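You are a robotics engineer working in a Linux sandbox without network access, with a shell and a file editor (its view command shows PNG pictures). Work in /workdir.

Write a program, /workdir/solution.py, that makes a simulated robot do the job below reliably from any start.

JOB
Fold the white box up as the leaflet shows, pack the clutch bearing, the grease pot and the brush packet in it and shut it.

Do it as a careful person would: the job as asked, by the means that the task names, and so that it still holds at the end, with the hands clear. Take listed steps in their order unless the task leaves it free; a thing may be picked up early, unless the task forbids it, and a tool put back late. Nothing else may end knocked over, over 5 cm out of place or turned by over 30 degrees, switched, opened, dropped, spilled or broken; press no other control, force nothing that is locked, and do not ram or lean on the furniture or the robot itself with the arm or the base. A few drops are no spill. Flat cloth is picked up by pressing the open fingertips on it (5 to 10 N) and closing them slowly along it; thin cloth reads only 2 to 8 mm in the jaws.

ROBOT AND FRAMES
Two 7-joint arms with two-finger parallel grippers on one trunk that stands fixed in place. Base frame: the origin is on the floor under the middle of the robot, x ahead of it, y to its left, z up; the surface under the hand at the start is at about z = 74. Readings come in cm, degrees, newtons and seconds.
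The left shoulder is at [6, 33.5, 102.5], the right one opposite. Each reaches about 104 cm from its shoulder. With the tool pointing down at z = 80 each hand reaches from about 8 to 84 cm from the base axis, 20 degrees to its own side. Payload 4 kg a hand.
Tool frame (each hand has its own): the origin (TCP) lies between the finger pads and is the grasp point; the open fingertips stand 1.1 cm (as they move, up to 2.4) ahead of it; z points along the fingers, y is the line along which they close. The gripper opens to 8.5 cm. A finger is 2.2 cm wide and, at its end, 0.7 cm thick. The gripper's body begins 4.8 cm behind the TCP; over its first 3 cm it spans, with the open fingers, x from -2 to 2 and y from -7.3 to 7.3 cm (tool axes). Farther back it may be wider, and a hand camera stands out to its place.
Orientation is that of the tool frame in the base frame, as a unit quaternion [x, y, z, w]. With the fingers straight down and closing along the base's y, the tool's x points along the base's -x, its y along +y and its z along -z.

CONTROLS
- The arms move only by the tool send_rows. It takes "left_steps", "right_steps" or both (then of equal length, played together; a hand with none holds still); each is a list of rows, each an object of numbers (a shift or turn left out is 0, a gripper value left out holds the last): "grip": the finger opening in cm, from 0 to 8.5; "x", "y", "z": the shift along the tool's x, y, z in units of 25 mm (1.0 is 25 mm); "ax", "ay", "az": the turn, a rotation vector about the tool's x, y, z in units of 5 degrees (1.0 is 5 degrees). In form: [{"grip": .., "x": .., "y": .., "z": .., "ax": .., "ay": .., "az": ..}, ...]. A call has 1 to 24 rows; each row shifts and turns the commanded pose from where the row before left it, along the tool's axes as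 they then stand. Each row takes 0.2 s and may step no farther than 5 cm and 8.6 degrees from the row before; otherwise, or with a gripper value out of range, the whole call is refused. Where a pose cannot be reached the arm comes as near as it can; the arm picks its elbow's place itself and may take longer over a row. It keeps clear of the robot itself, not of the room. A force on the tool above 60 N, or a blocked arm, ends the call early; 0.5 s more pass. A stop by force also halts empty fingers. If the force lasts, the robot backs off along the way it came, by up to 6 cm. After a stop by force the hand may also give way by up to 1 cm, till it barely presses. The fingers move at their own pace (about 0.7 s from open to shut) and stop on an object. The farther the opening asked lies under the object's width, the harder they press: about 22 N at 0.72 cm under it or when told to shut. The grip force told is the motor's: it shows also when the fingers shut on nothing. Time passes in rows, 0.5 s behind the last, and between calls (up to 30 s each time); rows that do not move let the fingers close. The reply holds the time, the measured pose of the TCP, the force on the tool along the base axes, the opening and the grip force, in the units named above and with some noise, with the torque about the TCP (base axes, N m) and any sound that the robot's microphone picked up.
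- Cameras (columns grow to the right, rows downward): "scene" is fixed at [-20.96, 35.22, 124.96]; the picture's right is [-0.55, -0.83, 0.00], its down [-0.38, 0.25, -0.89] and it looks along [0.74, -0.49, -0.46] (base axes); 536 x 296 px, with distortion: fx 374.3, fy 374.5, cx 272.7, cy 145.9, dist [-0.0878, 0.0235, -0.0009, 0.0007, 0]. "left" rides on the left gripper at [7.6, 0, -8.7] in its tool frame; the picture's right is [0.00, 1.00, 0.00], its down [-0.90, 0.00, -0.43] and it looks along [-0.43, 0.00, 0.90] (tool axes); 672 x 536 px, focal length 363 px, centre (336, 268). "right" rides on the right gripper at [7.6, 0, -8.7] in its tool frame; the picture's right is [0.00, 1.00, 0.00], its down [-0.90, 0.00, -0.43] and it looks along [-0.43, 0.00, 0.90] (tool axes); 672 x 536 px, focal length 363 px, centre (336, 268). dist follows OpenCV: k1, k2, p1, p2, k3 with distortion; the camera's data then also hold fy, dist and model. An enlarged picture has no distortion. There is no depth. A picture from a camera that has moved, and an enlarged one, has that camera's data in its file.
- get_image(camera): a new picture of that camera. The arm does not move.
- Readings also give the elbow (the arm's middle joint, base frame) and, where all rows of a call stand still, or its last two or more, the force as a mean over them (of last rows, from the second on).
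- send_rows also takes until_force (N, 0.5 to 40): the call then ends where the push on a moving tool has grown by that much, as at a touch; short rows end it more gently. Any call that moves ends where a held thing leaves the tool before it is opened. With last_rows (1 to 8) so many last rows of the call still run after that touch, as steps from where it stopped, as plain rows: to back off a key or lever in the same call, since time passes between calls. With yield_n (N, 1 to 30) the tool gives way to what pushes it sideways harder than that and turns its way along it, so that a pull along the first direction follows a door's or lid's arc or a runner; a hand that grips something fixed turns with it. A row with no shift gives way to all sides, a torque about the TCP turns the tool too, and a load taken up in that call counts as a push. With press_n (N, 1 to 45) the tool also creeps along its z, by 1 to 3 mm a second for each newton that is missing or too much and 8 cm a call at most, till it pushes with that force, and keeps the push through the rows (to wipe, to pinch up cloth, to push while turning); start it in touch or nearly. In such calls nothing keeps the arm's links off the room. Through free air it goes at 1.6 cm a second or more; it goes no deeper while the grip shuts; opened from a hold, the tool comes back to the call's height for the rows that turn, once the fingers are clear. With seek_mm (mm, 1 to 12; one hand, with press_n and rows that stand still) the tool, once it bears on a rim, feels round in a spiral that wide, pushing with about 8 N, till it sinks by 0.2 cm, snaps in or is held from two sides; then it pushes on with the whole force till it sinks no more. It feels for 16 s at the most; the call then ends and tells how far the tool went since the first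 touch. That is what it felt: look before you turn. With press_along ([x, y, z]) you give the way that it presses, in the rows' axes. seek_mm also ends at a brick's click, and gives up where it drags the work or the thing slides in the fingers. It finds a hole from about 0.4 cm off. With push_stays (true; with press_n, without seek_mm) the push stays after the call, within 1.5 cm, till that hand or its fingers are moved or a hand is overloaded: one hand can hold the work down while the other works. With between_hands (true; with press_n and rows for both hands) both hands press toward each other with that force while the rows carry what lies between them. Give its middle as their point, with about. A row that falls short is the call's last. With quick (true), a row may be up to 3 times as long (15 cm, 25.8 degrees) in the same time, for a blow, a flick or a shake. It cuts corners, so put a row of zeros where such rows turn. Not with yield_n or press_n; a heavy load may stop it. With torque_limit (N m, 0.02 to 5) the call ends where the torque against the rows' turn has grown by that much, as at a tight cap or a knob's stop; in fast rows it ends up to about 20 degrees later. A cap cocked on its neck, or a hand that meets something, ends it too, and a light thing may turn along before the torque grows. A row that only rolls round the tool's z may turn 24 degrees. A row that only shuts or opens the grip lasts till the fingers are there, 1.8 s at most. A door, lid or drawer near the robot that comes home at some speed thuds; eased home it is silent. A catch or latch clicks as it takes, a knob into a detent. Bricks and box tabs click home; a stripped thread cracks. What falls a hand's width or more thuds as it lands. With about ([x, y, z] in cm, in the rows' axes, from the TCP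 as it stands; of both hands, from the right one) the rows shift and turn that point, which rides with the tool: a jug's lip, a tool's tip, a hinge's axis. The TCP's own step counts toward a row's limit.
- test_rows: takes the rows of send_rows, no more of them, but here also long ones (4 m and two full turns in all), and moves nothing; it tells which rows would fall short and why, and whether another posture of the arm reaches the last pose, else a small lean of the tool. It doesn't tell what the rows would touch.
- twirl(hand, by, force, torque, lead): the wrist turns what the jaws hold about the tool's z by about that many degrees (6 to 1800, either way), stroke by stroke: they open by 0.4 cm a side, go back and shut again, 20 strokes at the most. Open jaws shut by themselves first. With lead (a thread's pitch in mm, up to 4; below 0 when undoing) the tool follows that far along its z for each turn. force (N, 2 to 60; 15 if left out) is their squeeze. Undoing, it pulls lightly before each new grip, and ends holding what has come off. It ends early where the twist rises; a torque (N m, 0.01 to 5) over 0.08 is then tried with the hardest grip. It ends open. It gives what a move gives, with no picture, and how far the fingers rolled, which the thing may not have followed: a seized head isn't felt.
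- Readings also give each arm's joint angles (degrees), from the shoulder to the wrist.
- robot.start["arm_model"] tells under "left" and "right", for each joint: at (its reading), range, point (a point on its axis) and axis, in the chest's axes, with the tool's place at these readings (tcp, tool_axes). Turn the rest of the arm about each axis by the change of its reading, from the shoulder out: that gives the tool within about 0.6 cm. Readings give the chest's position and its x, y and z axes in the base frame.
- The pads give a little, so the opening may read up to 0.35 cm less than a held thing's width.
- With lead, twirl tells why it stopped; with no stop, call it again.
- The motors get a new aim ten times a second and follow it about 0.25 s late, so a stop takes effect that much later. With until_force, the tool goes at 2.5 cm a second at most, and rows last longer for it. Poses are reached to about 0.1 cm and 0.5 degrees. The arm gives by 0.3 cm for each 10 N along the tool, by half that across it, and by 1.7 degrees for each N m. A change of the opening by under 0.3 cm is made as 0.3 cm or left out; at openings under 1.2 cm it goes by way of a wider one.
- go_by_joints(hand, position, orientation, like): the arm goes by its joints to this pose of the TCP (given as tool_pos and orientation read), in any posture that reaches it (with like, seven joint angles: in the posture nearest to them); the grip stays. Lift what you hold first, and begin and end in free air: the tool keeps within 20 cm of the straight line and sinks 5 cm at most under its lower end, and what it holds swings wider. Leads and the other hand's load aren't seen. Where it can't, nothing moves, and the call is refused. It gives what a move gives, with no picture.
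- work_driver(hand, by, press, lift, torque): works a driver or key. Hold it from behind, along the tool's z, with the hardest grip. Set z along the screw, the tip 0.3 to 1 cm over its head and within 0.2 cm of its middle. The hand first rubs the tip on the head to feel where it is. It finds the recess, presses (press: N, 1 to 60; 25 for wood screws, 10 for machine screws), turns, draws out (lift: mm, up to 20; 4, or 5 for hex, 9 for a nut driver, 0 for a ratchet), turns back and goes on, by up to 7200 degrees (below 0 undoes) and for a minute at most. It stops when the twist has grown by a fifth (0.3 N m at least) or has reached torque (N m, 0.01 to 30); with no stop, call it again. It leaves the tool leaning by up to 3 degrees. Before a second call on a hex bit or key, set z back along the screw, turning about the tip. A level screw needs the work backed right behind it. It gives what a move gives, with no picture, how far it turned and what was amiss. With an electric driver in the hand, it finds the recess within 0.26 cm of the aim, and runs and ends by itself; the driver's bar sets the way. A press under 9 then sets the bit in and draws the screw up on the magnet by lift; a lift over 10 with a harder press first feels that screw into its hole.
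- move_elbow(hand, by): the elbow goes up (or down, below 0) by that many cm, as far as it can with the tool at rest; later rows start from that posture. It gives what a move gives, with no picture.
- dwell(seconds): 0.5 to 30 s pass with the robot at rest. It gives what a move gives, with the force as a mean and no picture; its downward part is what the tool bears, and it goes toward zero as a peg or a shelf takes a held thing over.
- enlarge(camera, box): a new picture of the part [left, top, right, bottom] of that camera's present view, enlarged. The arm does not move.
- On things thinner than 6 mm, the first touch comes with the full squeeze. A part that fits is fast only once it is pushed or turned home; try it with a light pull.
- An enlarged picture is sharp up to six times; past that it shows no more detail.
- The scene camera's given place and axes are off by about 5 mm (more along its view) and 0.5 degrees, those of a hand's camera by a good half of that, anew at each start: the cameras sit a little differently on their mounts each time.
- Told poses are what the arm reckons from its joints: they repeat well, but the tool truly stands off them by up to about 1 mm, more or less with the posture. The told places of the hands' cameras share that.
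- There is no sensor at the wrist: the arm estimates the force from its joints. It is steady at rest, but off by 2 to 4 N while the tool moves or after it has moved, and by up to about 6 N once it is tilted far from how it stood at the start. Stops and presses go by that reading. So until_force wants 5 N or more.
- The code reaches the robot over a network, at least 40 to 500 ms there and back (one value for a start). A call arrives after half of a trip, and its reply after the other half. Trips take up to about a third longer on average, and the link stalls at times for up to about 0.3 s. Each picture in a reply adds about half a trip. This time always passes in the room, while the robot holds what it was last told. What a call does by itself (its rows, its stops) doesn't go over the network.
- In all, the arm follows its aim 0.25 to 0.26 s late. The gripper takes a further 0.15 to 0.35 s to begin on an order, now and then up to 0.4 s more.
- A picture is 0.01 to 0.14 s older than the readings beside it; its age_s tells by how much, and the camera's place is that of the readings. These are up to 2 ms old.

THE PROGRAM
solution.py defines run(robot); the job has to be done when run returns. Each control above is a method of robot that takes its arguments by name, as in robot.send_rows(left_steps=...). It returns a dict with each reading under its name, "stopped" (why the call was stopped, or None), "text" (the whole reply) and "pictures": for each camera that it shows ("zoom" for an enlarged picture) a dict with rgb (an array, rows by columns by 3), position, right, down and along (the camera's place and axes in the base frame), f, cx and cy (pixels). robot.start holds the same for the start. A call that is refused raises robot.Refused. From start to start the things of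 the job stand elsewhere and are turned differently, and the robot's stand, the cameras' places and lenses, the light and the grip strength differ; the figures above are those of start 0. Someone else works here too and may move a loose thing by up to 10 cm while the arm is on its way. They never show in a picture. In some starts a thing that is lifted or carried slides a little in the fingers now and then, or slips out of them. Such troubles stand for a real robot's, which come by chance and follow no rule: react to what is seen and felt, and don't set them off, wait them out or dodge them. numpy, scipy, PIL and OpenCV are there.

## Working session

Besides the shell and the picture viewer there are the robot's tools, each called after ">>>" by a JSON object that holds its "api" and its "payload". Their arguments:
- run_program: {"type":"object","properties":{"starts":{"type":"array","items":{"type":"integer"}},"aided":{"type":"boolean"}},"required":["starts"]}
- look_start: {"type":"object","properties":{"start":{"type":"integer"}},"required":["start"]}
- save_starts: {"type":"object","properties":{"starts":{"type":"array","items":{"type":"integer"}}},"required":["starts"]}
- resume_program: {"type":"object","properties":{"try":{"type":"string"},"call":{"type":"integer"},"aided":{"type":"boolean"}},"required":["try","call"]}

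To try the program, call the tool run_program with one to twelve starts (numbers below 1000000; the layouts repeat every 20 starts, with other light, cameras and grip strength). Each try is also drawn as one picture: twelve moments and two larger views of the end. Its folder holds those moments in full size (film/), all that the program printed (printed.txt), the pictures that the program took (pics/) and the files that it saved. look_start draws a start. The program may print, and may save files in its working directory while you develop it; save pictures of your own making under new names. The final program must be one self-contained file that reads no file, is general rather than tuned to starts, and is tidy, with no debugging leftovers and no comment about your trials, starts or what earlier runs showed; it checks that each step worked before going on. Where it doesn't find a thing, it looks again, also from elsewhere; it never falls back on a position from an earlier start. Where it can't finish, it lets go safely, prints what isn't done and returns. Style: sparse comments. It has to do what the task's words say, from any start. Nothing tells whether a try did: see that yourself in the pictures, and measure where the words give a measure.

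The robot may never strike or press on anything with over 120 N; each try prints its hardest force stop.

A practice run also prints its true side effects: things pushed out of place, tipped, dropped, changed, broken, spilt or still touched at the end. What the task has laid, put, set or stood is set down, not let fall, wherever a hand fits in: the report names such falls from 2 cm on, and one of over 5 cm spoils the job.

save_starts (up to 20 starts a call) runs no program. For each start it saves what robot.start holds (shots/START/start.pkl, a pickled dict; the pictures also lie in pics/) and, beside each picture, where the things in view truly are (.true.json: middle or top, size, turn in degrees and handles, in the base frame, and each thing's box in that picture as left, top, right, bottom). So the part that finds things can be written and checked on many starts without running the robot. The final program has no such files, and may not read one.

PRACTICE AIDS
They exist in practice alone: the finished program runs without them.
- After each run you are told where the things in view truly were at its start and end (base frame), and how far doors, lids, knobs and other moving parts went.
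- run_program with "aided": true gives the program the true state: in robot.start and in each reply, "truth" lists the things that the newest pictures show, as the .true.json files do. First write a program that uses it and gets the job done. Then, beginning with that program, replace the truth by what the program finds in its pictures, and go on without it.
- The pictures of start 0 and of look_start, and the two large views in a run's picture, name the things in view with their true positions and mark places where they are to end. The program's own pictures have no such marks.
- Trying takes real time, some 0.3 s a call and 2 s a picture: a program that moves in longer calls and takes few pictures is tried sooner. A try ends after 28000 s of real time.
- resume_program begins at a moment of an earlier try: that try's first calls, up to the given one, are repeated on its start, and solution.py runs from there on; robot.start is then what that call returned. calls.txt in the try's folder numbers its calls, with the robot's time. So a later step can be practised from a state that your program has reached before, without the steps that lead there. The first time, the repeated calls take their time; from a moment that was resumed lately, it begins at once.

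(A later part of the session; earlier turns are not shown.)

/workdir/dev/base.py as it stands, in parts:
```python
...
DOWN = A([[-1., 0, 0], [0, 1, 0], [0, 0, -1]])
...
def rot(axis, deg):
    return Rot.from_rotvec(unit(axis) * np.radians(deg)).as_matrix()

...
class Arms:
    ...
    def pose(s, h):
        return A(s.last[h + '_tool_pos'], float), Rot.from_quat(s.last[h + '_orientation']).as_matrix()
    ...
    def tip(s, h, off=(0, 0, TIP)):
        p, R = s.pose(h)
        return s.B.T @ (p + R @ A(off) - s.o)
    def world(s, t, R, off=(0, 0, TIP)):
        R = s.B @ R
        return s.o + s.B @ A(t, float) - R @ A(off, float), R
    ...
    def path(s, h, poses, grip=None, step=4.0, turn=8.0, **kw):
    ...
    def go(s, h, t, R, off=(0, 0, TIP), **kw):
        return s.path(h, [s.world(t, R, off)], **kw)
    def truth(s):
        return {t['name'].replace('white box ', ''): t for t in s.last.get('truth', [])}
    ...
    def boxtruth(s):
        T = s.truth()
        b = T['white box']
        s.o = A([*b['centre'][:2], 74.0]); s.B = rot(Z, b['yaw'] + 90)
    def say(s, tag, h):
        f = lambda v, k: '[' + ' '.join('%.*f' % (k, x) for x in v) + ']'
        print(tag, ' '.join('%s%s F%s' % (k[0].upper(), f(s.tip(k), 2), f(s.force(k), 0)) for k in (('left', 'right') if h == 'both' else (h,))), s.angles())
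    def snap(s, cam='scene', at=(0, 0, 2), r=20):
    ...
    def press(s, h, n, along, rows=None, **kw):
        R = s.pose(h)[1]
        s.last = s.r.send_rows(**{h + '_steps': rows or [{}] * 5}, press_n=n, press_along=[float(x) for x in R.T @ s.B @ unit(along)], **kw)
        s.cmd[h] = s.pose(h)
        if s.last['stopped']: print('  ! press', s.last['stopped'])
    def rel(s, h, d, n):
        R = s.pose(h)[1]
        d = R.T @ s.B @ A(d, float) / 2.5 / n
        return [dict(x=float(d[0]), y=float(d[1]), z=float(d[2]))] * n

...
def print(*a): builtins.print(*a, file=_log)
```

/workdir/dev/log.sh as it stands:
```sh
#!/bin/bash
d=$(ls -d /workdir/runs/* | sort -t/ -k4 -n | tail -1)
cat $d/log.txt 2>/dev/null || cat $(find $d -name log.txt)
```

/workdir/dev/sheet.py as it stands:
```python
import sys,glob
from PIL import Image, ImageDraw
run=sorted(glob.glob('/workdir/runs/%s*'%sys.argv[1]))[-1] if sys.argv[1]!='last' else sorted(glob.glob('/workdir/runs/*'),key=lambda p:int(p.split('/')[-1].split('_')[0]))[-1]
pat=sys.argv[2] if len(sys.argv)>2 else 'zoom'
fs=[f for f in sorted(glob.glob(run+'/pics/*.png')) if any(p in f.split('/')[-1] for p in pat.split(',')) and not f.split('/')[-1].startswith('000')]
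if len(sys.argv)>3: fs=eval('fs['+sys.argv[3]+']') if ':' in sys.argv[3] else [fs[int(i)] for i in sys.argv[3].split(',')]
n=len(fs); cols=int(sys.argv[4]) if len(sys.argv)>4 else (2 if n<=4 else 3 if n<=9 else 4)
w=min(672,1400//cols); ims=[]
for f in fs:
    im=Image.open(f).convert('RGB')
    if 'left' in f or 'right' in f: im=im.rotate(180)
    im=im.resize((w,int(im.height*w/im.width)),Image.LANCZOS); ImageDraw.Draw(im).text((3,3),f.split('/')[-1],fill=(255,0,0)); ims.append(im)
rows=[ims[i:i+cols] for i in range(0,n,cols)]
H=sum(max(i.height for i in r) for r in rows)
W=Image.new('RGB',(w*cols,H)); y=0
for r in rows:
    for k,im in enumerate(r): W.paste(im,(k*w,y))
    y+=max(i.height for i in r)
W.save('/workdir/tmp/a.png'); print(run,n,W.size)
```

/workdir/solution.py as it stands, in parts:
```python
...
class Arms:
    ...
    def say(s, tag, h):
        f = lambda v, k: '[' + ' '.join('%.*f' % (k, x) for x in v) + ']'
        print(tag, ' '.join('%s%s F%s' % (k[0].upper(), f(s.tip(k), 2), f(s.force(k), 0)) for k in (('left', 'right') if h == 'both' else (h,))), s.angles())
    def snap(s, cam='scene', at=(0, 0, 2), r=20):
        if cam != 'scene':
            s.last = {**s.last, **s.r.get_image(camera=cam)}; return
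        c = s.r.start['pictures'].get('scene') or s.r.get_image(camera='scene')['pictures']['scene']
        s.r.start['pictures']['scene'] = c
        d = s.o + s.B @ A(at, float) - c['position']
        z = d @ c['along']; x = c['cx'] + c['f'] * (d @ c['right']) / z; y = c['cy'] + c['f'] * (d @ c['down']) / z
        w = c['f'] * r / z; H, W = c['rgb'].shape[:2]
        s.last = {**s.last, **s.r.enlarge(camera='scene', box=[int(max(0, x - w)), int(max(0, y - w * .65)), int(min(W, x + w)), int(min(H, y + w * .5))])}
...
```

>>> {"api": "run_program", "payload": {"starts": [4], "aided": true}}

```text
start 4: the program ran to its end; ended at 147 s after 37 calls; force stops 0; side effects: spares box is still touched; picture: runs/010_start4/film.png
truly, at the start (base frame, cm): white box middle [43.9, -13.9, 74.1], turned -93.0 degrees; clutch bearing middle [38.2, 7.2, 74.9], turned -96.0 degrees; white box inside top [44.1, -13.9, 74.3], turned -93.0 degrees; grease pot middle [45.5, 6.6, 74.9], turned 104.0 degrees; brush packet middle [53.5, 9.8, 74.9], turned -26.0 degrees; white box right back ear middle [53.5, -24.2, 74.1], turned to 0.0 degrees (shut 90.0, open 0.0); white box right lid wing middle [63.7, -23.9, 74.1], turned to 0.0 degrees (shut 90.0, open 0.0); white box right side middle [43.3, -23.7, 74.1], turned to 0.0 degrees (shut 90.0, open 0.0); white box back wall middle [54.2, -14.5, 74.1], turned to -0.0 degrees (shut 90.0, open 0.0); white box lid middle [63.9, -15.1, 74.1], turned to 0.0 degrees (shut 90.0, open 0.0); box leaflet middle [66.8, -53.1, 87.3], turned -89.0 degrees; white box left back ear middle [54.7, -4.8, 74.1], turned to 0.0 degrees (shut 90.0, open 0.0); red t-shirt middle [64.1, 38.0, 79.3], its own corners (two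 of the hem, then the upper outer ends) [[73.5, 35.2, 74.2], [68.7, 37.1, 74.1], [73.9, 46.1, 75.3], [71.9, 42.7, 74.4]], the middle of its top edge [61.6, 37.7, 83.3], 11% lying open; white box left side middle [44.5, -4.2, 74.1], turned to 0.0 degrees (shut 90.0, open 0.0); white box lid flap middle [73.2, -15.6, 74.1], turned to 0.0 degrees (shut 90.0, open 0.0); white box right front ear middle [32.9, -23.0, 74.1], turned to -0.0 degrees (shut 90.0, open 0.0)
truly, at the end (base frame, cm): white box middle [44.1, -14.2, 74.1], turned -94.0 degrees; clutch bearing middle [38.2, 7.2, 74.9], turned -96.0 degrees; white box inside top [44.3, -14.2, 74.3], turned -94.0 degrees; grease pot middle [45.5, 6.6, 74.9], turned 104.0 degrees; brush packet middle [53.5, 9.8, 74.9], turned -26.0 degrees; white box right side middle [43.6, -22.3, 76.2], turned to 75.6 degrees (shut 90.0, open 0.0); white box left side middle [44.8, -4.4, 74.2], turned to 0.0 degrees (shut 90.0, open 0.0); white box front wall middle [33.9, -13.4, 74.1], turned to -0.0 degrees (shut 90.0, open 0.0); white box back wall middle [54.4, -14.9, 74.1], turned to 0.0 degrees (shut 90.0, open 0.0); white box right back ear middle [53.7, -23.1, 76.2], turned to -0.5 degrees (shut 90.0, open 0.0); white box right front ear middle [33.1, -21.6, 76.2], turned to -0.5 degrees (shut 90.0, open 0.0); white box wall top middle [31.5, -13.3, 74.2], turned to -0.0 degrees (shut 90.0, open 0.0); white box left back ear middle [55.0, -5.2, 74.2], turned to 0.0 degrees (shut 90.0, open 0.0); white box left front ear middle [34.4, -3.7, 74.2], turned to -0.0 degrees (shut 90.0, open 0.0); white box inner wall middle [29.1, -13.1, 74.2], turned to -0.0 degrees (shut 90.0, open 0.0); white box lid middle [64.1, -15.6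, 74.1], turned to -0.0 degrees (shut 90.0, open 0.0)
truly, parts that move: white box right back ear turns from 90 (shut) to 0 (open) degrees: 0 at the start, -0.5 to 0 on the way, -0.5 at the end; white box right lid wing turns from 90 (shut) to 0 (open) degrees: 0 at the start, 0 to 0 on the way, 0 at the end; white box right side turns from 90 (shut) to 0 (open) degrees: 0 at the start, 0 to 134.4 on the way, 75.6 at the end; white box back wall turns from 90 (shut) to 0 (open) degrees: -0 at the start, -0 to -0 on the way, 0 at the end; white box lid turns from 90 (shut) to 0 (open) degrees: 0 at the start, 0 to 0 on the way, -0 at the end; white box left back ear turns from 90 (shut) to 0 (open) degrees: 0 at the start, 0 to 0 on the way, 0 at the end; white box left side turns from 90 (shut) to 0 (open) degrees: 0 at the start, 0 to 0 on the way, 0 at the end; white box lid flap turns from 90 (shut) to 0 (open) degrees: 0 at the start, 0 to 0 on the way, 0 at the end
```

```bash
cd /workdir; dev/log.sh; python3 dev/sheet.py last zoom
```

```text
press L[0.01 0.92 0.32] F[-5 9 25]  box [ 0.  -0.1  0.1] -93 t0
t L[0.02 0.90 0.32] F[-4 8 25] R[-0.02 -13.22 0.02] F[-0 0 1]  box [ 0.1 -0.1  0.1] -93 t0
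in R[0.06 -12.66 0.00] F[1 -1 0]  box [ 0.1 -0.1  0.1] -93 t0
in R[0.08 -12.49 0.00] F[2 -10 1]  box [ 0.1 -0.1  0.1] -93 t0
arc0 R[0.06 -12.40 0.08] F[3 -18 -2] RS=1 box [ 0.1 -0.1  0.1] -93 t0
arc 15 R[0.05 -12.23 0.95] F[5 -17 -2] RS=13 box [ 0.1 -0.1  0.1] -94 t0
arc 30 R[0.07 -11.85 1.91] F[2 -17 1] RS=28 box [ 0.1 -0.1  0.1] -94 t0
arc 45 R[0.07 -11.18 2.85] F[2 -16 6] RS=44 box [ 0.1 -0.1  0.1] -94 t0
arc 60 R[0.10 -10.22 3.57] F[1 -11 9] RS=61 box [ 0.1 -0.1  0.1] -94 t0
arc 75 R[0.08 -9.05 4.06] F[0 -8 11] RS=79 box [ 0.1 -0.1  0.1] -94 t0
arc 90 R[0.02 -7.97 3.76] F[1 -5 2] RS=97 box [ 0.1 -0.1  0.1] -94 t0
rel R[-0.02 -9.50 5.97] F[-0 -0 -1] RS=48 box [ 0.1 -0.1  0.1] -94 t0
rel R[-0.04 -12.30 0.64] F[0 -0 2] RS=48 box [ 0.1 -0.1  0.1] -94 t0
push R[-0.04 -9.98 0.69] F[-1 -2 -0] RS=56 box [ 0.1 -0.1  0.1] -94 t0
push R[-0.04 -8.00 2.39] F[2 -5 -2] RS=99 box [ 0.1 -0.1  0.1] -94 t0
rel R[-0.00 -9.89 2.46] F[-1 -1 0] RS=69 box [ 0.1 -0.1  0.1] -94 t0
push R[0.02 -7.27 2.50] F[1 -6 -0] RS=111 box [ 0.1 -0.1  0.1] -94 t0
rel R[-0.03 -9.98 2.48] F[1 -0 -0] RS=69 box [ 0.1 -0.1  0.1] -94 t0
push R[-0.05 -6.64 2.55] F[1 -6 0] RS=122 box [ 0.1 -0.1  0.1] -94 t0
rel R[-0.02 -9.92 2.51] F[-0 1 0] RS=69 box [ 0.1 -0.1  0.1] -94 t0
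again R[-0.06 -6.71 2.50] F[1 -6 1] RS=122 box [ 0.1 -0.1  0.1] -94 t0
held 30s R[-0.03 -6.65 2.53] F[1 -5 1] RS=122 box [ 0.2 -0.1  0.1] -94 t0
rel R[-0.01 -9.98 2.51] F[-0 0 1] RS=72 box [ 0.2 -0.1  0.1] -94 t0
push R[-0.03 -6.27 2.50] F[1 -4 0] RS=128 box [ 0.2 -0.1  0.1] -94 t0
rel R[-0.01 -10.03 2.45] F[-1 1 1] RS=74 box [ 0.2 -0.1  0.1] -94 t0
push R[-0.06 -5.80 2.52] F[0 -5 1] RS=134 box [ 0.2 -0.1  0.1] -94 t0
rel R[-0.03 -10.06 2.42] F[-1 1 -0] RBE=-0 RFE=-0 RS=76 box [ 0.2 -0.1  0.1] -94 t0
5s R[-0.04 -10.06 2.42] F[-1 1 -0] RBE=-0 RFE=-0 RS=76 box [ 0.2 -0.2  0.1] -94 t0
35s R[-0.04 -10.06 2.42] F[-1 1 0] RBE=-0 RFE=-0 RS=76 box [ 0.2 -0.2  0.1] -94 t0
65s R[-0.04 -10.06 2.42] F[-1 1 -0] RBE=-0 RFE=-0 RS=76 box [ 0.2 -0.3  0.1] -94 t0
/workdir/runs/010_start4 2 (1344, 368)
```

```bash
cd /workdir; cat >> dev/base.py <<'E'

FWD = rot(Z, 180) @ DOWN
def turn_to(a, h, t, az, grip=0):
    """vertical tool, camera toward azimuth az (box frame), turning the way the wrist allows"""
    p0, R0 = a.cmd[h]
    p1, R1 = a.world(t, rot(Z, az) @ FWD)
    az0 = np.degrees(np.arctan2(R0[1, 0], R0[0, 0])); az1 = np.degrees(np.arctan2(R1[1, 0], R1[0, 0]))
    if h == 'left': az0, az1 = (az0 + 220) % 360 - 220, (az1 + 220) % 360 - 220
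    else: az0, az1 = (az0 + 140) % 360 - 140, (az1 + 140) % 360 - 140
    n = max(1, int(np.ceil(abs(az1 - az0) / 60)))
    a.path(h, [(p0 + (p1 - p0) * k / n, rot(Z, az0 + (az1 - az0) * k / n) @ FWD) for k in range(1, n + 1)], grip=grip, turn=8.5)
E
cat > dev/e1.py <<'E'
def run(robot):
    a = Arms(robot)
    a.boxtruth()
    turn_to(a, 'right', [-5, -20, 22], 0)
    turn_to(a, 'left', [3, 0, 15], 0, 8.5)
    print(a.last['left_joint angles'], a.last['right_joint angles'])
    O = (0, 0, 1.1)
    a.go('left', [3, 0, .7], FWD, off=O)
    a.press('left', 6, -Z); a.say('press', 'left')
    a.press('left', 6, -Z, a.rel('left', [6, 2, 0], 8)); a.say('drag', 'left')
    a.press('left', 6, -Z, [dict(az=-.4)] * 5); a.say('turn', 'left')
    a.go('left', a.tip('left', O) + [0, 0, 6], FWD, off=O); a.cmd['left'] = a.pose('left')
    a.snap(r=25); a.boxtruth()
    RL = rot(X, -25) @ FWD
    a.go('left', [0, 1, 8], RL, grip=0)
    a.go('left', [0, 1, 0.6], RL)
    a.press('left', 20, -Z, push_stays=True); a.say('press', 'left')
    R = FWD
    v0 = -11.87 - .75
    a.go('right', [-3, v0 - .6, 1.0], R)
    a.go('right', [-3, v0 - .6, -0.8], R, step=0.1, until_force=6); a.say('t', 'both')
    z0 = a.tip('right')[2]
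    hv = v0 + 4.17
    def arc(th, pre=.9):
        t = np.radians(th); r = 4.17 - pre * (1 - th / 200)
        return a.world([-3, hv - r * np.cos(t), z0 + r * np.sin(t) + .12 * (th > 0)], R)
    a.path('right', [arc(0)], step=.4); a.say('arc0', 'right')
    a.path('right', [arc(k) for k in range(5, 85, 5)]); a.say('arc', 'right')
    a.go('right', [-3, -11, 6], R); a.say('rel', 'right')
    R = rot(X, 20) @ FWD
    a.go('right', [-3, -14, 3], R)
    a.go('right', [-3, -13, .7], R); a.say('rel', 'right')
    if a.truth()['right side']['now'] < 25: return
    a.go('right', [-3, -10, .7], R, step=.5); a.say('push', 'right')
    a.go('right', [-3, -8, 2.5], R, step=.5); a.say('push', 'right')
    for v, z in ((-5.5, 2.5), (-5, 2), (-5, 1.5), (-5, 1.1), (-5, .7), (-5, .2)):
        a.path('right', [a.world([-3, -6, 2.6], R), a.world([-3, v, z], R)], step=.7); a.say('push', 'right')
        if z == .2: a.snap(r=14, at=(0,-8,2))
        a.path('right', [a.world([-3, -6, 3], R), a.world([-3, -11, 3], R)], step=1.5); a.say('rel', 'right')
    a.last = robot.dwell(seconds=10); a.say('10s', 'right')
    a.go('left', [0, 1, 8], RL)
E
cat dev/base.py dev/e1.py > solution.py
```

```text
(no output)
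```

>>> {"api": "run_program", "payload": {"starts": [4], "aided": true}}

```text
start 4: the program ran to its end; ended at 78 s after 35 calls; force stops 0; side effects: none; picture: runs/011_start4/film.png
truly, at the start (base frame, cm): white box middle [43.9, -13.9, 74.1], turned -93.0 degrees; clutch bearing middle [38.2, 7.2, 74.9], turned -96.0 degrees; white box inside top [44.1, -13.9, 74.3], turned -93.0 degrees; grease pot middle [45.5, 6.6, 74.9], turned 104.0 degrees; brush packet middle [53.5, 9.8, 74.9], turned -26.0 degrees; white box right back ear middle [53.5, -24.2, 74.1], turned to 0.0 degrees (shut 90.0, open 0.0); white box right lid wing middle [63.7, -23.9, 74.1], turned to 0.0 degrees (shut 90.0, open 0.0); white box right side middle [43.3, -23.7, 74.1], turned to 0.0 degrees (shut 90.0, open 0.0); white box back wall middle [54.2, -14.5, 74.1], turned to -0.0 degrees (shut 90.0, open 0.0); white box lid middle [63.9, -15.1, 74.1], turned to 0.0 degrees (shut 90.0, open 0.0); box leaflet middle [66.8, -53.1, 87.3], turned -89.0 degrees; white box left back ear middle [54.7, -4.8, 74.1], turned to 0.0 degrees (shut 90.0, open 0.0); red t-shirt middle [64.1, 38.0, 79.3], its own corners (two of the hem, then the upper outer ends) [[73.5, 35.2, 74.2], [68.7, 37.1, 74.1], [73.9, 46.1, 75.3], [71.9, 42.7, 74.4]], the middle of its top edge [61.6, 37.7, 83.3], 11% lying open; white box left side middle [44.5, -4.2, 74.1], turned to 0.0 degrees (shut 90.0, open 0.0); white box lid flap middle [73.2, -15.6, 74.1], turned to 0.0 degrees (shut 90.0, open 0.0); white box right front ear middle [32.9, -23.0, 74.1], turned to -0.0 degrees (shut 90.0, open 0.0)
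truly, at the end (base frame, cm): white box middle [49.4, -13.1, 74.2], turned -94.0 degrees; clutch bearing middle [38.2, 7.2, 74.9], turned -96.0 degrees; white box inside top [49.6, -13.1, 74.3], turned -94.0 degrees; grease pot middle [45.5, 6.6, 74.9], turned 104.0 degrees; brush packet middle [53.5, 9.8, 74.9], turned -26.0 degrees; white box right side middle [48.9, -20.8, 76.3], turned to 86.8 degrees (shut 90.0, open 0.0); white box right front ear middle [38.8, -21.6, 76.2], turned to -35.5 degrees (shut 90.0, open 0.0); white box left side middle [50.1, -3.3, 74.2], turned to 0.0 degrees (shut 90.0, open 0.0); white box right back ear middle [58.5, -22.9, 76.2], turned to -35.6 degrees (shut 90.0, open 0.0); white box front wall middle [39.2, -12.3, 74.2], turned to 0.0 degrees (shut 90.0, open 0.0); white box back wall middle [59.7, -13.8, 74.2], turned to -0.0 degrees (shut 90.0, open 0.0); white box wall top middle [36.7, -12.1, 74.2], turned to -0.0 degrees (shut 90.0, open 0.0); white box left front ear middle [39.7, -2.6, 74.2], turned to 0.0 degrees (shut 90.0, open 0.0); white box left back ear middle [60.3, -4.1, 74.2], turned to 0.0 degrees (shut 90.0, open 0.0); white box inner wall middle [34.3, -12.0, 74.2], turned to -0.0 degrees (shut 90.0, open 0.0); white box lid middle [69.4, -14.5, 74.1], turned to 0.0 degrees (shut 90.0, open 0.0)
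truly, parts that move: white box right back ear turns from 90 (shut) to 0 (open) degrees: 0 at the start, -68.5 to 0 on the way, -35.6 at the end; white box right lid wing turns from 90 (shut) to 0 (open) degrees: 0 at the start, 0 to 0 on the way, 0 at the end; white box right side turns from 90 (shut) to 0 (open) degrees: 0 at the start, 0 to 158.9 on the way, 86.8 at the end; white box back wall turns from 90 (shut) to 0 (open) degrees: -0 at the start, -0 to -0 on the way, -0 at the end; white box lid turns from 90 (shut) to 0 (open) degrees: 0 at the start, 0 to 0 on the way, 0 at the end; white box left back ear turns from 90 (shut) to 0 (open) degrees: 0 at the start, 0 to 0 on the way, 0 at the end; white box left side turns from 90 (shut) to 0 (open) degrees: 0 at the start, 0 to 0 on the way, 0 at the end; white box lid flap turns from 90 (shut) to 0 (open) degrees: 0 at the start, 0 to 0 on the way, 0 at the end
```

```bash
cd /workdir; dev/log.sh; python3 dev/sheet.py last zoom
```

```text
[54.6, 49.3, 13.8, 55.0, -10.8, 76.8, -39.9] [-24.4, 6.9, -25.5, 112.2, 3.4, 61.4, -5.4]
press L[2.99 -0.00 -1.05] F[-3 3 7]  box [ 0.  -0.1  0.1] -93 t0
drag L[8.86 1.70 -1.07] F[-2 1 4]  box [5.2 1.2 0.1] -94 t0
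turn L[9.13 1.86 -1.08] F[-0 2 6]  box [5.3 1.2 0.1] -94 t0
press L[0.11 0.89 0.33] F[-6 7 20]  box [0.  0.  0.1] -94 t0
t L[0.14 0.84 0.34] F[-6 7 20] R[-3.04 -13.18 -0.02] F[0 -1 -0]  box [ 0.  -0.1  0.1] -94 t0
arc0 R[-3.01 -12.44 -0.02] F[0 -14 1]  box [ 0.  -0.1  0.1] -94 t0
arc R[-3.03 -9.50 4.00] F[-3 -9 6] RS=71 box [0.1 0.  0.1] -94 t0
rel R[-3.00 -11.02 5.99] F[2 -0 -1] RS=33 box [0.1 0.  0.1] -94 t0
rel R[-3.00 -13.04 0.68] F[0 -0 1] RS=33 box [ 0.1 -0.1  0.1] -94 t0
push R[-2.95 -10.24 0.76] F[-2 -5 1] RS=60 box [ 0.1 -0.1  0.1] -94 t0
push R[-3.01 -8.24 2.44] F[-0 -6 -3] RS=98 box [ 0.1 -0.1  0.1] -94 t0
push R[-2.92 -5.75 2.63] F[-1 -6 2] RBE=-0 RFE=-1 RS=135 box [ 0.1 -0.1  0.1] -94 t0
rel R[-2.88 -10.94 3.07] F[-0 1 1] RBE=-1 RFE=-1 RS=68 box [ 0.1 -0.1  0.1] -94 t0
push R[-2.85 -5.61 2.24] F[-2 -11 4] RBE=-8 RFE=-8 RS=139 box [ 0.1 -0.1  0.1] -94 t0
rel R[-2.95 -11.00 3.06] F[-1 1 0] RS=73 box [ 0.1 -0.1  0.1] -94 t0
push R[-2.92 -5.51 2.03] F[-3 -13 13] RBE=-15 RFE=-15 RS=143 box [ 0.1 -0.1  0.1] -94 t0
rel R[-2.96 -10.91 3.09] F[-0 1 -0] RBE=-5 RFE=-5 RS=77 box [ 0.1 -0.1  0.1] -94 t0
  ! right None err 0.9 
push R[-2.88 -5.32 1.93] F[-4 -10 19] RBE=-23 RFE=-23 RS=146 box [ 0.1 -0.1  0.1] -94 t0
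  ! right None err 0.83 
rel R[-3.06 -10.56 2.30] F[0 1 -0] RBE=-10 RFE=-10 RS=80 box [ 0.1 -0.1  0.1] -94 t0
  ! right None err 1.13 
push R[-2.83 -5.40 1.75] F[-5 -11 24] RBE=-31 RFE=-31 RS=148 box [ 0.1 -0.1  0.1] -94 t0
  ! right None err 1.05 
rel R[-3.11 -10.61 2.03] F[-1 0 0] RBE=-16 RFE=-16 RS=83 box [ 0.1 -0.1  0.1] -94 t0
  ! right None err 1.34 
push R[-2.94 -5.26 1.51] F[-5 -10 31] RBE=-48 RFE=-48 RS=153 box [ 0.1 -0.1  0.1] -94 t0
  ! right None err 1.42 
rel R[-3.10 -10.75 1.61] F[1 0 -0] RBE=-36 RFE=-36 RS=87 box [ 0.1 -0.1  0.1] -94 t0
10s R[-3.12 -10.74 1.63] F[1 0 -0] RBE=-36 RFE=-36 RS=87 box [ 0.2 -0.1  0.1] -94 t0
  ! left None err 1.45 
/workdir/runs/011_start4 2 (1344, 368)
```

View /workdir/tmp/a.png

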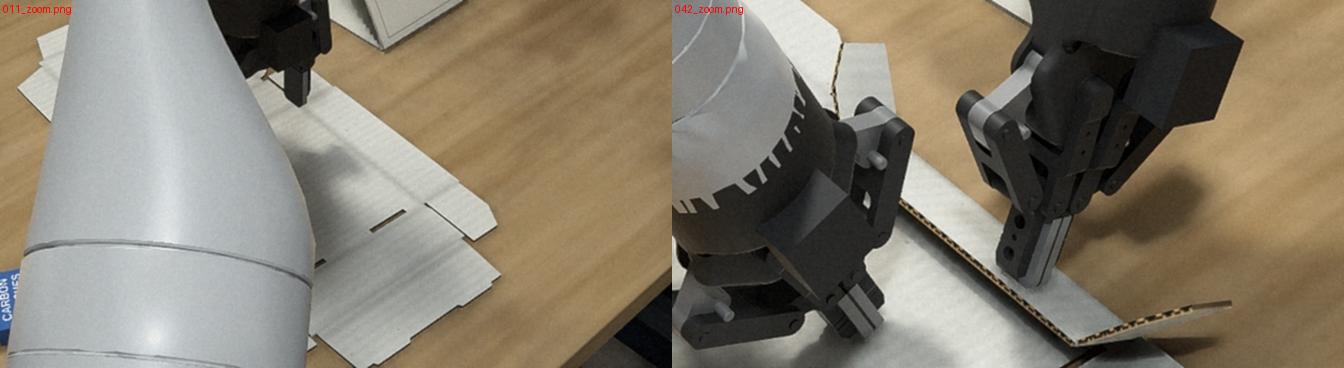

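```bash
cd /workdir; mkdir -p src; cat > src/10_motion.py <<'E'
import numpy as np
from scipy.spatial.transform import Rotation as Rot

A = np.array
X, Y, Z = np.eye(3)
HANDS = ('left', 'right')
FWD = np.diag([1., -1., -1.])


def unit(v):
    v = A(v, float)
    return v / np.linalg.norm(v)


def rot(axis, deg):
    return Rot.from_rotvec(unit(axis) * np.radians(deg)).as_matrix()


def cs(deg):
    return np.cos(np.radians(deg)), np.sin(np.radians(deg))


def tool(az=0, lean=0, toward=X):
    """Fingers down, camera toward azimuth az, the hand leaning toward a level direction."""
    return rot(np.cross(Z, toward), lean) @ rot(Z, az) @ FWD


def reach(gap):
    """How far the fingertips stand ahead of the TCP."""
    return float(np.interp(gap, [0, 2, 4, 6, 8.5], [2.4, 2.33, 2.13, 1.8, 1.1]))


class Arms:
    """Moves fingertips in a work frame (origin o, axes B) and keeps track of the commanded poses."""

    def __init__(self, robot):
        self.robot, self.last = robot, dict(robot.start)
        self.o, self.B = A([0, 0, 74.]), np.eye(3)
        self.cmd = {h: self.pose(h) for h in HANDS}
        self.gap = {h: min(8.5, self.last[h + '_finger_gap']) for h in HANDS}

    def pose(self, h):
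        return A(self.last[h + '_tool_pos'], float), Rot.from_quat(self.last[h + '_orientation']).as_matrix()

    def force(self, h):
        return self.B.T @ A(self.last[h + '_ft_force'], float)

    def tip(self, h):
        p, R = self.pose(h)
        return self.B.T @ (p + R[:, 2] * reach(self.gap[h]) - self.o)

    def world(self, tip, R, gap):
        R = self.B @ R
        return self.o + self.B @ A(tip, float) - R[:, 2] * reach(gap), R

    def send(self, steps, **kw):
        self.last.update(self.robot.send_rows(**{h + '_steps': r for h, r in steps.items()}, **kw))
        if self.last['stopped']:
            self.cmd = {h: self.pose(h) for h in HANDS}
        return self.last['stopped']

    @staticmethod
    def rows(start, end, gap, step):
        (p0, R0), (p1, R1) = start, end
        rv = Rot.from_matrix(R0.T @ R1).as_rotvec()
        turn = 23 if np.hypot(*rv[:2]) < 1e-4 and np.linalg.norm(p1 - p0) < 1e-4 else 8.4
        n = int(max(1, np.ceil(np.linalg.norm(p1 - p0) / step), np.ceil(np.degrees(np.linalg.norm(rv)) / turn)))
        out = []
        for i in range(n):
            d = (R0 @ Rot.from_rotvec(rv * i / n).as_matrix()).T @ (p1 - p0) / n / 2.5
            out.append(dict(zip(('x', 'y', 'z', 'ax', 'ay', 'az', 'grip'), map(float, [*d, *np.degrees(rv) / n / 5, gap]))))
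        return out

    def plan(self, h, way):
        """way: (tip, R[, step[, gap]]) in the work frame; step and gap hold for the points that follow."""
        rows, step = [], 4.8
        for tip, R, *more in way:
            step = more[0] if more else step
            self.gap[h] = more[1] if len(more) > 1 else self.gap[h]
            end = self.world(tip, R, self.gap[h])
            rows += self.rows(self.cmd[h], end, self.gap[h], step)
            self.cmd[h] = end
        return rows

    def move(self, ways, loaded=False, **kw):
        steps = {h: self.plan(h, way) for h, way in ways.items()}
        n = max(map(len, steps.values()))
        for i in range(0, n, 24):
            if self.send({h: (r + [{}] * n)[i:min(n, i + 24)] for h, r in steps.items()}, **kw):
                if not kw: dbg('  ! stopped', self.last['stopped'])
                return
        for h in ways:
            err = np.linalg.norm(self.pose(h)[0] - self.cmd[h][0])
            if not loaded and err > 0.3:
                dbg('  ! off', h, round(err, 2), self.last[h + '_joint angles'], self.last['text'].split('time:')[0])
                self.cmd[h] = self.pose(h)

    def go(self, h, *way, **kw):
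        self.move({h: way}, **kw)

    def shift(self, h, d, n):
        d = self.pose(h)[1].T @ self.B @ A(d, float) / 2.5 / n
        return [dict(zip('xyz', map(float, d)))] * n

    def press(self, h, newtons, along, rows, **kw):
        along = self.pose(h)[1].T @ self.B @ unit(along)
        self.send({h: rows}, press_n=newtons, press_along=[float(x) for x in along], **kw)

    def free(self, h, d):
        """Backs a pressing hand off; in free air its true pose is its commanded one."""
        self.send({h: self.shift(h, d, 3) + [{}]})
        self.cmd[h] = self.pose(h)

    def wait(self, seconds):
        self.last.update(self.robot.dwell(seconds=seconds))

    def swing(self, h, tip, az, gap=0):
        """A way to an upright pose that turns the wrist round the side that its joint allows."""
        p0, R0 = self.cmd[h]
        R0 = self.B.T @ R0
        t0 = self.B.T @ (p0 - self.o) + R0[:, 2] * reach(gap)
        yaw = np.degrees(np.arctan2(self.B[1, 0], self.B[0, 0]))
        low = (-215 if h == 'left' else -145) - yaw
        a0, a1 = [(a - low) % 360 + low for a in (np.degrees(np.arctan2(R0[1, 0], R0[0, 0])), az)]
        n = int(abs(a1 - a0) // 100) + 1
        return [(t0 + (A(tip) - t0) * k / n, tool(a0 + (a1 - a0) * k / n), 4.8, gap) for k in range(1, n + 1)]
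E
cat > src/90_dev.py <<'E'

import builtins
_log = open('log.txt', 'w', buffering=1)
np.set_printoptions(precision=2, suppress=True, linewidth=200)
def dbg(*a): builtins.print(*a, file=_log)
def truth(a): return {t['name'].replace('white box ', ''): t for t in a.last.get('truth', [])}
def angles(a):
    T = truth(a); b = T.get('white box')
    ab = lambda n: ''.join(w[0] for w in n.split()).upper() if ' ' in n else n
    return ' '.join('%s=%.0f' % (ab(n), t['now']) for n, t in sorted(T.items()) if 'now' in t and abs(t['now']) > 1.5) + (' box%s%.0f%s' % (np.round(a.B.T @ (A(b['centre']) - a.o), 1)[:2], b['yaw'], ' t%d' % b['tilt'] if b['tilt'] else '') if b else '')
def boxtruth(a):
    b = truth(a)['white box']
    a.o = A([*b['centre'][:2], 74.0]); a.B = rot(Z, b['yaw'] + 90)
def say(a, tag, h='', only=None):
    f = lambda v, k: '[' + ' '.join('%.*f' % (k, x) for x in v) + ']'
    s = angles(a)
    if only: s = ' '.join(w for w in s.split('box')[0].split() if w.split('=')[0] in only.split()) + (' box' + s.split('box')[1] if 'box' in s else '')
    snd = [l for l in a.last['text'].split('\n') if any(w in l for w in ('sound', 'click', 'thud', 'crack'))]
    dbg('%.0f' % a.last['time'], tag, ' '.join('%s%s F%s' % (k[0].upper(), f(a.tip(k), 1), f(a.force(k), 0)) for k in (HANDS if h == 'both' else (h,) if h else ())), s, *snd)
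def snap(a, cam='scene', at=(0, 0, 2), r=20):
    if cam != 'scene':
        a.last.update(a.robot.get_image(camera=cam)); return
    if not hasattr(a, 'sc'):
        a.sc = a.robot.start['pictures'].get('scene') or a.robot.get_image(camera='scene')['pictures']['scene']
    c = a.sc
    d = a.o + a.B @ A(at, float) - c['position']
    z = d @ c['along']; x = c['cx'] + c['f'] * (d @ c['right']) / z; y = c['cy'] + c['f'] * (d @ c['down']) / z
    w = c['f'] * r / z; H, W = c['rgb'].shape[:2]
    keep = a.last.get('truth', [])
    a.last.update(a.robot.enlarge(camera='scene', box=[int(max(0, x - w)), int(max(0, y - w * .65)), int(min(W, x + w)), int(min(H, y + w * .55))]))
E
cat > src/30_fold.py <<'E'

SIDE_V, END_U, WALL, CARD = 7.7, 8.15, 4.17, 0.25
HAND_AT = {1: 'left', -1: 'right'}


def hold(a, h, at, R, newtons=24):
    top = A([*at, 7.])
    a.go(h, (top, R, 4.8, 0), ([*at, 0.9], R, 3))
    a.press(h, newtons, -Z, [{}] * 3, push_stays=True)
    f = a.force(h) * [1, 1, 0]
    a.press(h, newtons, -Z, a.shift(h, f / 22, 2), push_stays=True)


def lift_edge(a, h, hinge, out, length, az, upto=80, preload=0.8, shrink=0):
    """Raises a flat panel by pushing a fingertip against its edge along the edge's arc."""
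    R = tool(az)
    at = lambda r, z: A([*hinge, z]) + out * (r + .75)
    a.go(h, (at(length + .6, 7), R, 4.8, 0), (at(length + .6, .6), R, 3))
    a.go(h, (at(length + .6, -.8), R, .15), until_force=6)
    z0 = a.tip(h)[2]
    way = [(at(length - preload, z0), R, .4)]
    for deg in np.arange(5, upto + 1, 5):
        c, s = cs(deg)
        r = length - preload * (1 - deg / 200) - shrink * (deg / upto) ** 2
        way.append((at(r * c, z0 + .12 + r * s), R, 1))
    a.go(h, *way, loaded=True)
    return z0


def fold_side(a, s):
    h, out = HAND_AT[s], s * Y
    hinge = A([-2.5, s * SIDE_V, 0])
    at = lambda r, z: hinge + out * r + Z * z
    lift_edge(a, h, hinge[:2], out, WALL, 0); say(a, 'arc', 'both', 'LS RS')
    R = tool(0, 20, out)
    a.go(h, (at(3.3, 6), tool(), 2), (at(6.3, 3), R), (at(5.3, .7), R)); say(a, 'rel', h, 'LS RS')
    a.go(h, (at(2.3, .7), R, .8), (at(.3, 2.5), R), (at(-2.2, 2.5), R), loaded=True); say(a, 'over', h)
    for t in (8, 10, 20) if s < 0 else (20,):
        a.go(h, (at(-2.2, 2.5), R), loaded=True)
        a.wait(t)
        a.go(h, (at(3.5, 3), R, 1.5)); say(a, 'rel', h)
    a.go(h, (at(4, 8), R, 4.8))


def finger_reach(R, d):
    """How far the shut fingers' ends stand out from their middle along d."""
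    x, y, z = R.T @ d
    return max(1.1 * abs(x) + .75 * abs(y), .7 * abs(x) + 1.3 * abs(y) - .9 * z)


def fold_ear(a, s, e, side_deg, upto=150):
    h = HAND_AT[s]
    c, sn = cs(side_deg)
    up, inward = A([0, s * c, sn]), A([0, -s * sn, c])
    root = A([e * 7.85, s * SIDE_V, CARD / 2]) + up * 1.9
    R = tool(0, 90 - side_deg + 3, s * Y)
    way = []
    for deg in np.arange(-15, upto + 1, 15):
        c, sn = cs(deg)
        along, ahead = e * X * c + inward * sn, -e * X * sn + inward * c
        way.append((root + along * 3.3 - ahead * (CARD / 2 + finger_reach(R, ahead)), R, 1.5))
    a.go(h, (way[0][0] * [1, 1, 0] + [0, s * 1.5, 7.5], R, 4.8), *way, loaded=True); say(a, 'ear', h)
    a.wait(2)
    back = way[-4][0]
    a.go(h, *way[-2:-6:-1], (way[-5][0] + up * 5, R, 3)); say(a, 'rel', h)


def park(a, h, az=0):
    s = 1 if h == 'left' else -1
    t = a.tip(h)
    return a.swing(h, [-4, s * 17, 13], az)


def fold_front(a):
    h = 'right'
    R = tool(90)
    lift_edge(a, h, (-END_U, 0), -X, 8.93, 90, upto=50, preload=.5, shrink=.8); say(a, 'arc', 'both')
    snap(a, r=18)
    t = a.tip(h)
    a.go(h, (t + [-3, 0, 2], R, 2)); say(a, 'rel', h)
E
cat > dev/e1.py <<'E'
def run(robot):
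    a = Arms(robot); boxtruth(a)
    a.move({h: park(a, h) for h in HANDS})
    hold(a, 'left', (2.5, .5), tool(0, 20, Y)); say(a, 'hold', 'left')
    fold_side(a, -1)
    a.free('left', 3 * Z)
    a.go('left', ([2.5, 2, 9], tool(0, 20, Y)), *a.swing('left', [-2.5, 16, 9], 0)[-1:])
    hold(a, 'right', (2.5, -.5), tool(0, 20, -Y)); say(a, 'hold', 'right')
    fold_side(a, 1)
    snap(a, r=18)
    fold_ear(a, 1, -1, 78); fold_ear(a, 1, 1, 78)
    a.go('left', *park(a, 'left'))
    a.free('right', 3 * Z)
    a.go('right', ([1, -2, 9], tool(0, 20, -Y)), ([-6, -14, 9], tool()))
    hold(a, 'left', (1, 1), tool(0, 20, Y)); say(a, 'hold', 'left')
    fold_ear(a, -1, 1, 78); fold_ear(a, -1, -1, 78)
    a.free('left', 3 * Z)
    a.move({'left': [([3, 1, 9], tool(0, 20, Y)), ([4, 0, 9], tool(45, 30, X + Y))], 'right': a.swing('right', [-16, -4, 9], 90)})
    snap(a, r=18)
    hold(a, 'left', (3.5, 0), tool(45, 30, X + Y)); say(a, 'hold', 'left')
    fold_front(a)
E
cat src/10_motion.py src/30_fold.py src/90_dev.py dev/e1.py > solution.py
```

```text
(no output)
```

>>> {"api": "run_program", "payload": {"starts": [14], "aided": true}}

```text
start 14: the program ran to its end; ended at 179 s after 63 calls; force stops 0; side effects: spares box is still touched; picture: runs/012_start14/film.png
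truly, at the start (base frame, cm): white box middle [46.1, 0.1, 74.1], turned -92.0 degrees; clutch bearing middle [38.1, 23.7, 74.9], turned -54.0 degrees; white box inside top [46.3, 0.1, 74.3], turned -92.0 degrees; grease pot middle [46.5, 22.3, 74.9], turned 89.0 degrees; brush packet middle [57.1, 21.8, 74.9], turned 11.0 degrees; white box right side middle [45.8, -9.7, 74.1], turned to 0.0 degrees (shut 90.0, open 0.0); white box right front ear middle [35.4, -9.4, 74.1], turned to -0.0 degrees (shut 90.0, open 0.0); red t-shirt middle [64.1, 52.9, 79.3], its own corners (two of the hem, then the upper outer ends) [[73.6, 50.2, 74.2], [68.7, 52.0, 74.1], [73.9, 61.1, 75.3], [71.9, 57.7, 74.4]], the middle of its top edge [61.6, 52.7, 83.3], 11% lying open; white box right back ear middle [56.0, -10.0, 74.1], turned to 0.0 degrees (shut 90.0, open 0.0); white box left side middle [46.4, 9.8, 74.1], turned to 0.0 degrees (shut 90.0, open 0.0); white box left back ear middle [56.6, 9.5, 74.1], turned to 0.0 degrees (shut 90.0, open 0.0); white box front wall middle [35.8, 0.4, 74.1], turned to -0.0 degrees (shut 90.0, open 0.0); white box wall top middle [33.4, 0.4, 74.1], turned to 0.0 degrees (shut 90.0, open 0.0); white box back wall middle [56.4, -0.2, 74.1], turned to -0.0 degrees (shut 90.0, open 0.0); white box left front ear middle [35.9, 10.1, 74.1], turned to -0.0 degrees (shut 90.0, open 0.0); white box inner wall middle [31.0, 0.5, 74.1], turned to 0.0 degrees (shut 90.0, open 0.0)
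truly, at the end (base frame, cm): white box middle [46.1, 0.0, 74.1], turned -92.0 degrees; clutch bearing middle [38.1, 23.7, 74.9], turned -54.0 degrees; white box inside top [46.2, 0.0, 74.3], turned -92.0 degrees; grease pot middle [46.5, 22.3, 74.9], turned 89.0 degrees; brush packet middle [57.1, 21.8, 74.9], turned 11.0 degrees; white box back wall middle [56.3, -0.3, 74.2], turned to 0.0 degrees (shut 90.0, open 0.0); white box left side middle [46.4, 9.8, 74.2], turned to 0.0 degrees (shut 90.0, open 0.0); white box inner wall middle [31.0, 0.5, 74.2], turned to -0.4 degrees (shut 90.0, open 0.0); white box left back ear middle [56.6, 9.5, 74.2], turned to 0.0 degrees (shut 90.0, open 0.0); white box wall top middle [33.4, 0.4, 74.2], turned to -0.6 degrees (shut 90.0, open 0.0); white box right side middle [45.8, -9.7, 74.2], turned to 0.0 degrees (shut 90.0, open 0.0); white box front wall middle [35.8, 0.4, 74.2], turned to 0.7 degrees (shut 90.0, open 0.0); white box right back ear middle [56.0, -10.0, 74.2], turned to 0.0 degrees (shut 90.0, open 0.0); white box left front ear middle [35.9, 10.1, 74.2], turned to -0.0 degrees (shut 90.0, open 0.0); white box right front ear middle [35.3, -9.4, 74.2], turned to 0.0 degrees (shut 90.0, open 0.0); white box lid middle [66.1, -0.6, 74.2], turned to -0.0 degrees (shut 90.0, open 0.0)
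truly, parts that move: white box right side turns from 90 (shut) to 0 (open) degrees: 0 at the start, 0 to 0 on the way, 0 at the end; white box right front ear turns from 90 (shut) to 0 (open) degrees: -0 at the start, -0 to -0 on the way, 0 at the end; white box right back ear turns from 90 (shut) to 0 (open) degrees: 0 at the start, 0 to 0 on the way, 0 at the end; white box left side turns from 90 (shut) to 0 (open) degrees: 0 at the start, 0 to 0 on the way, 0 at the end; white box left back ear turns from 90 (shut) to 0 (open) degrees: 0 at the start, 0 to 0 on the way, 0 at the end; white box front wall turns from 90 (shut) to 0 (open) degrees: -0 at the start, -0 to 0.7 on the way, 0.7 at the end; white box wall top turns from 90 (shut) to 0 (open) degrees: 0 at the start, -0.6 to 0 on the way, -0.6 at the end; white box back wall turns from 90 (shut) to 0 (open) degrees: -0 at the start, -0 to -0 on the way, 0 at the end
```

```bash
cd /workdir; dev/log.sh; python3 dev/sheet.py last zoom : 3
```

```text
9 hold L[2.6 0.5 0.3] F[-4 2 23]  box[0. 0.]-92
17 arc L[2.6 0.5 0.3] F[-3 2 23] R[-2.5 -9.1 3.8] F[-0 0 -1]  box[0. 0.]-92
19 rel R[-2.5 -13.0 0.7] F[1 -1 0]  box[0. 0.]-92
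22 over R[-2.5 -5.5 2.5] F[1 -2 -2]  box[0. 0.]-92
33 rel R[-2.5 -11.2 3.0] F[-1 -2 -0]  box[ 0.1 -0.1]-92
46 rel R[-2.5 -11.3 3.0] F[-0 -0 -1]  box[ 0.1 -0.1]-92
69 rel R[-2.5 -11.3 3.0] F[0 0 -2]  box[ 0.1 -0.1]-92
77 hold R[2.6 -0.6 0.3] F[-3 -1 21]  box[0. 0.]-92
86 arc L[-2.4 9.1 3.7] F[-1 1 -1] R[2.6 -0.6 0.3] F[-2 -2 23]  box[0. 0.]-92
88 rel L[-2.4 13.0 0.7] F[1 1 -1]  box[0. 0.]-92
91 over L[-2.5 5.5 2.5] F[0 1 -1]  box[0. 0.]-92
113 rel L[-2.5 11.3 3.0] F[1 -0 -2]  box[0. 0.]-92
119 ear L[-5.8 5.1 2.6] F[1 1 -1]  box[0. 0.]-92
123 rel L[-9.0 5.9 7.6] F[1 1 -1]  box[0. 0.]-92
128 ear L[5.9 5.0 2.6] F[1 0 -1]  box[0. 0.]-92
133 rel L[9.1 5.9 7.6] F[1 1 -2]  box[0. 0.]-92
143 hold L[1.0 1.0 0.3] F[-3 1 23]  box[-0.1 -0.1]-92
147 ear R[5.7 -5.1 2.6] F[-0 -3 1]  box[-0.1 -0.1]-92
152 rel R[9.0 -6.0 7.5] F[-1 -1 0]  box[-0.1 -0.1]-92
157 ear R[-5.9 -5.1 2.6] F[-0 -2 -0]  box[-0.1 -0.1]-92
161 rel R[-9.1 -5.8 7.6] F[-0 -0 -0]  box[-0.1 -0.1]-92
169 hold L[3.5 -0.0 0.8] F[-3 2 23]  box[-0.1 -0. ]-92
177 arc L[3.5 -0.0 0.8] F[-2 2 23] R[-13.9 -0.0 6.0] F[-0 -0 1]  box[ 0.  -0.1]-92
179 rel R[-16.9 -0.1 8.0] F[2 -1 -1]  box[ 0.  -0.1]-92
/workdir/runs/012_start14 3 (1398, 255)
```

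View /workdir/tmp/a.png

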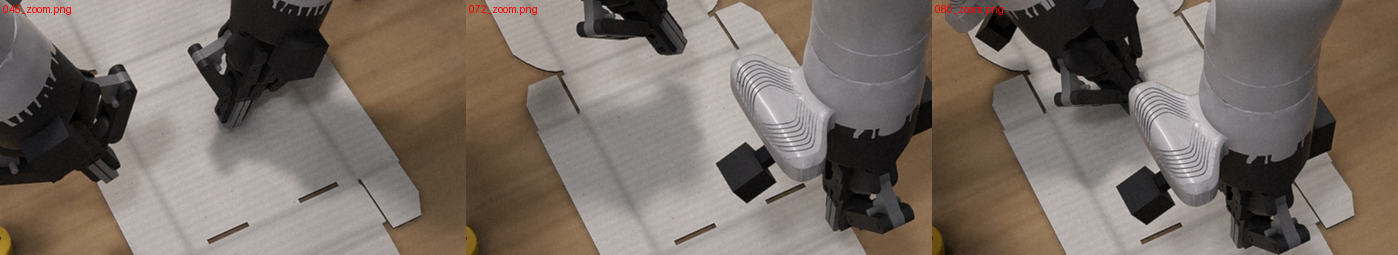

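```bash
cd /workdir; python3 - <<'E'
s=open('src/30_fold.py').read()
s=s.replace("""    z0 = a.tip(h)[2]
    way = [(at(length - preload, z0), R, .4)]
""","""    z0 = a.tip(h)[2]; dbg('   z0 %.2f' % z0, a.last['stopped'][:20], a.force(h))
    a.go(h, (at(length - preload, z0 - .08), R, .4), loaded=True); dbg('   in', a.tip(h), a.force(h))
    way = []
""")
s=s.replace("""say(a, 'arc', 'both', 'LS RS')
""","""say(a, 'arc', 'both', 'LS RS')
    if truth(a)[HAND_AT[s] + ' side']['now'] < 20: raise SystemExit
""")
open('src/30_fold.py','w').write(s)
E
cat src/10_motion.py src/30_fold.py src/90_dev.py dev/e1.py > solution.py
```

```text
(no output)
```

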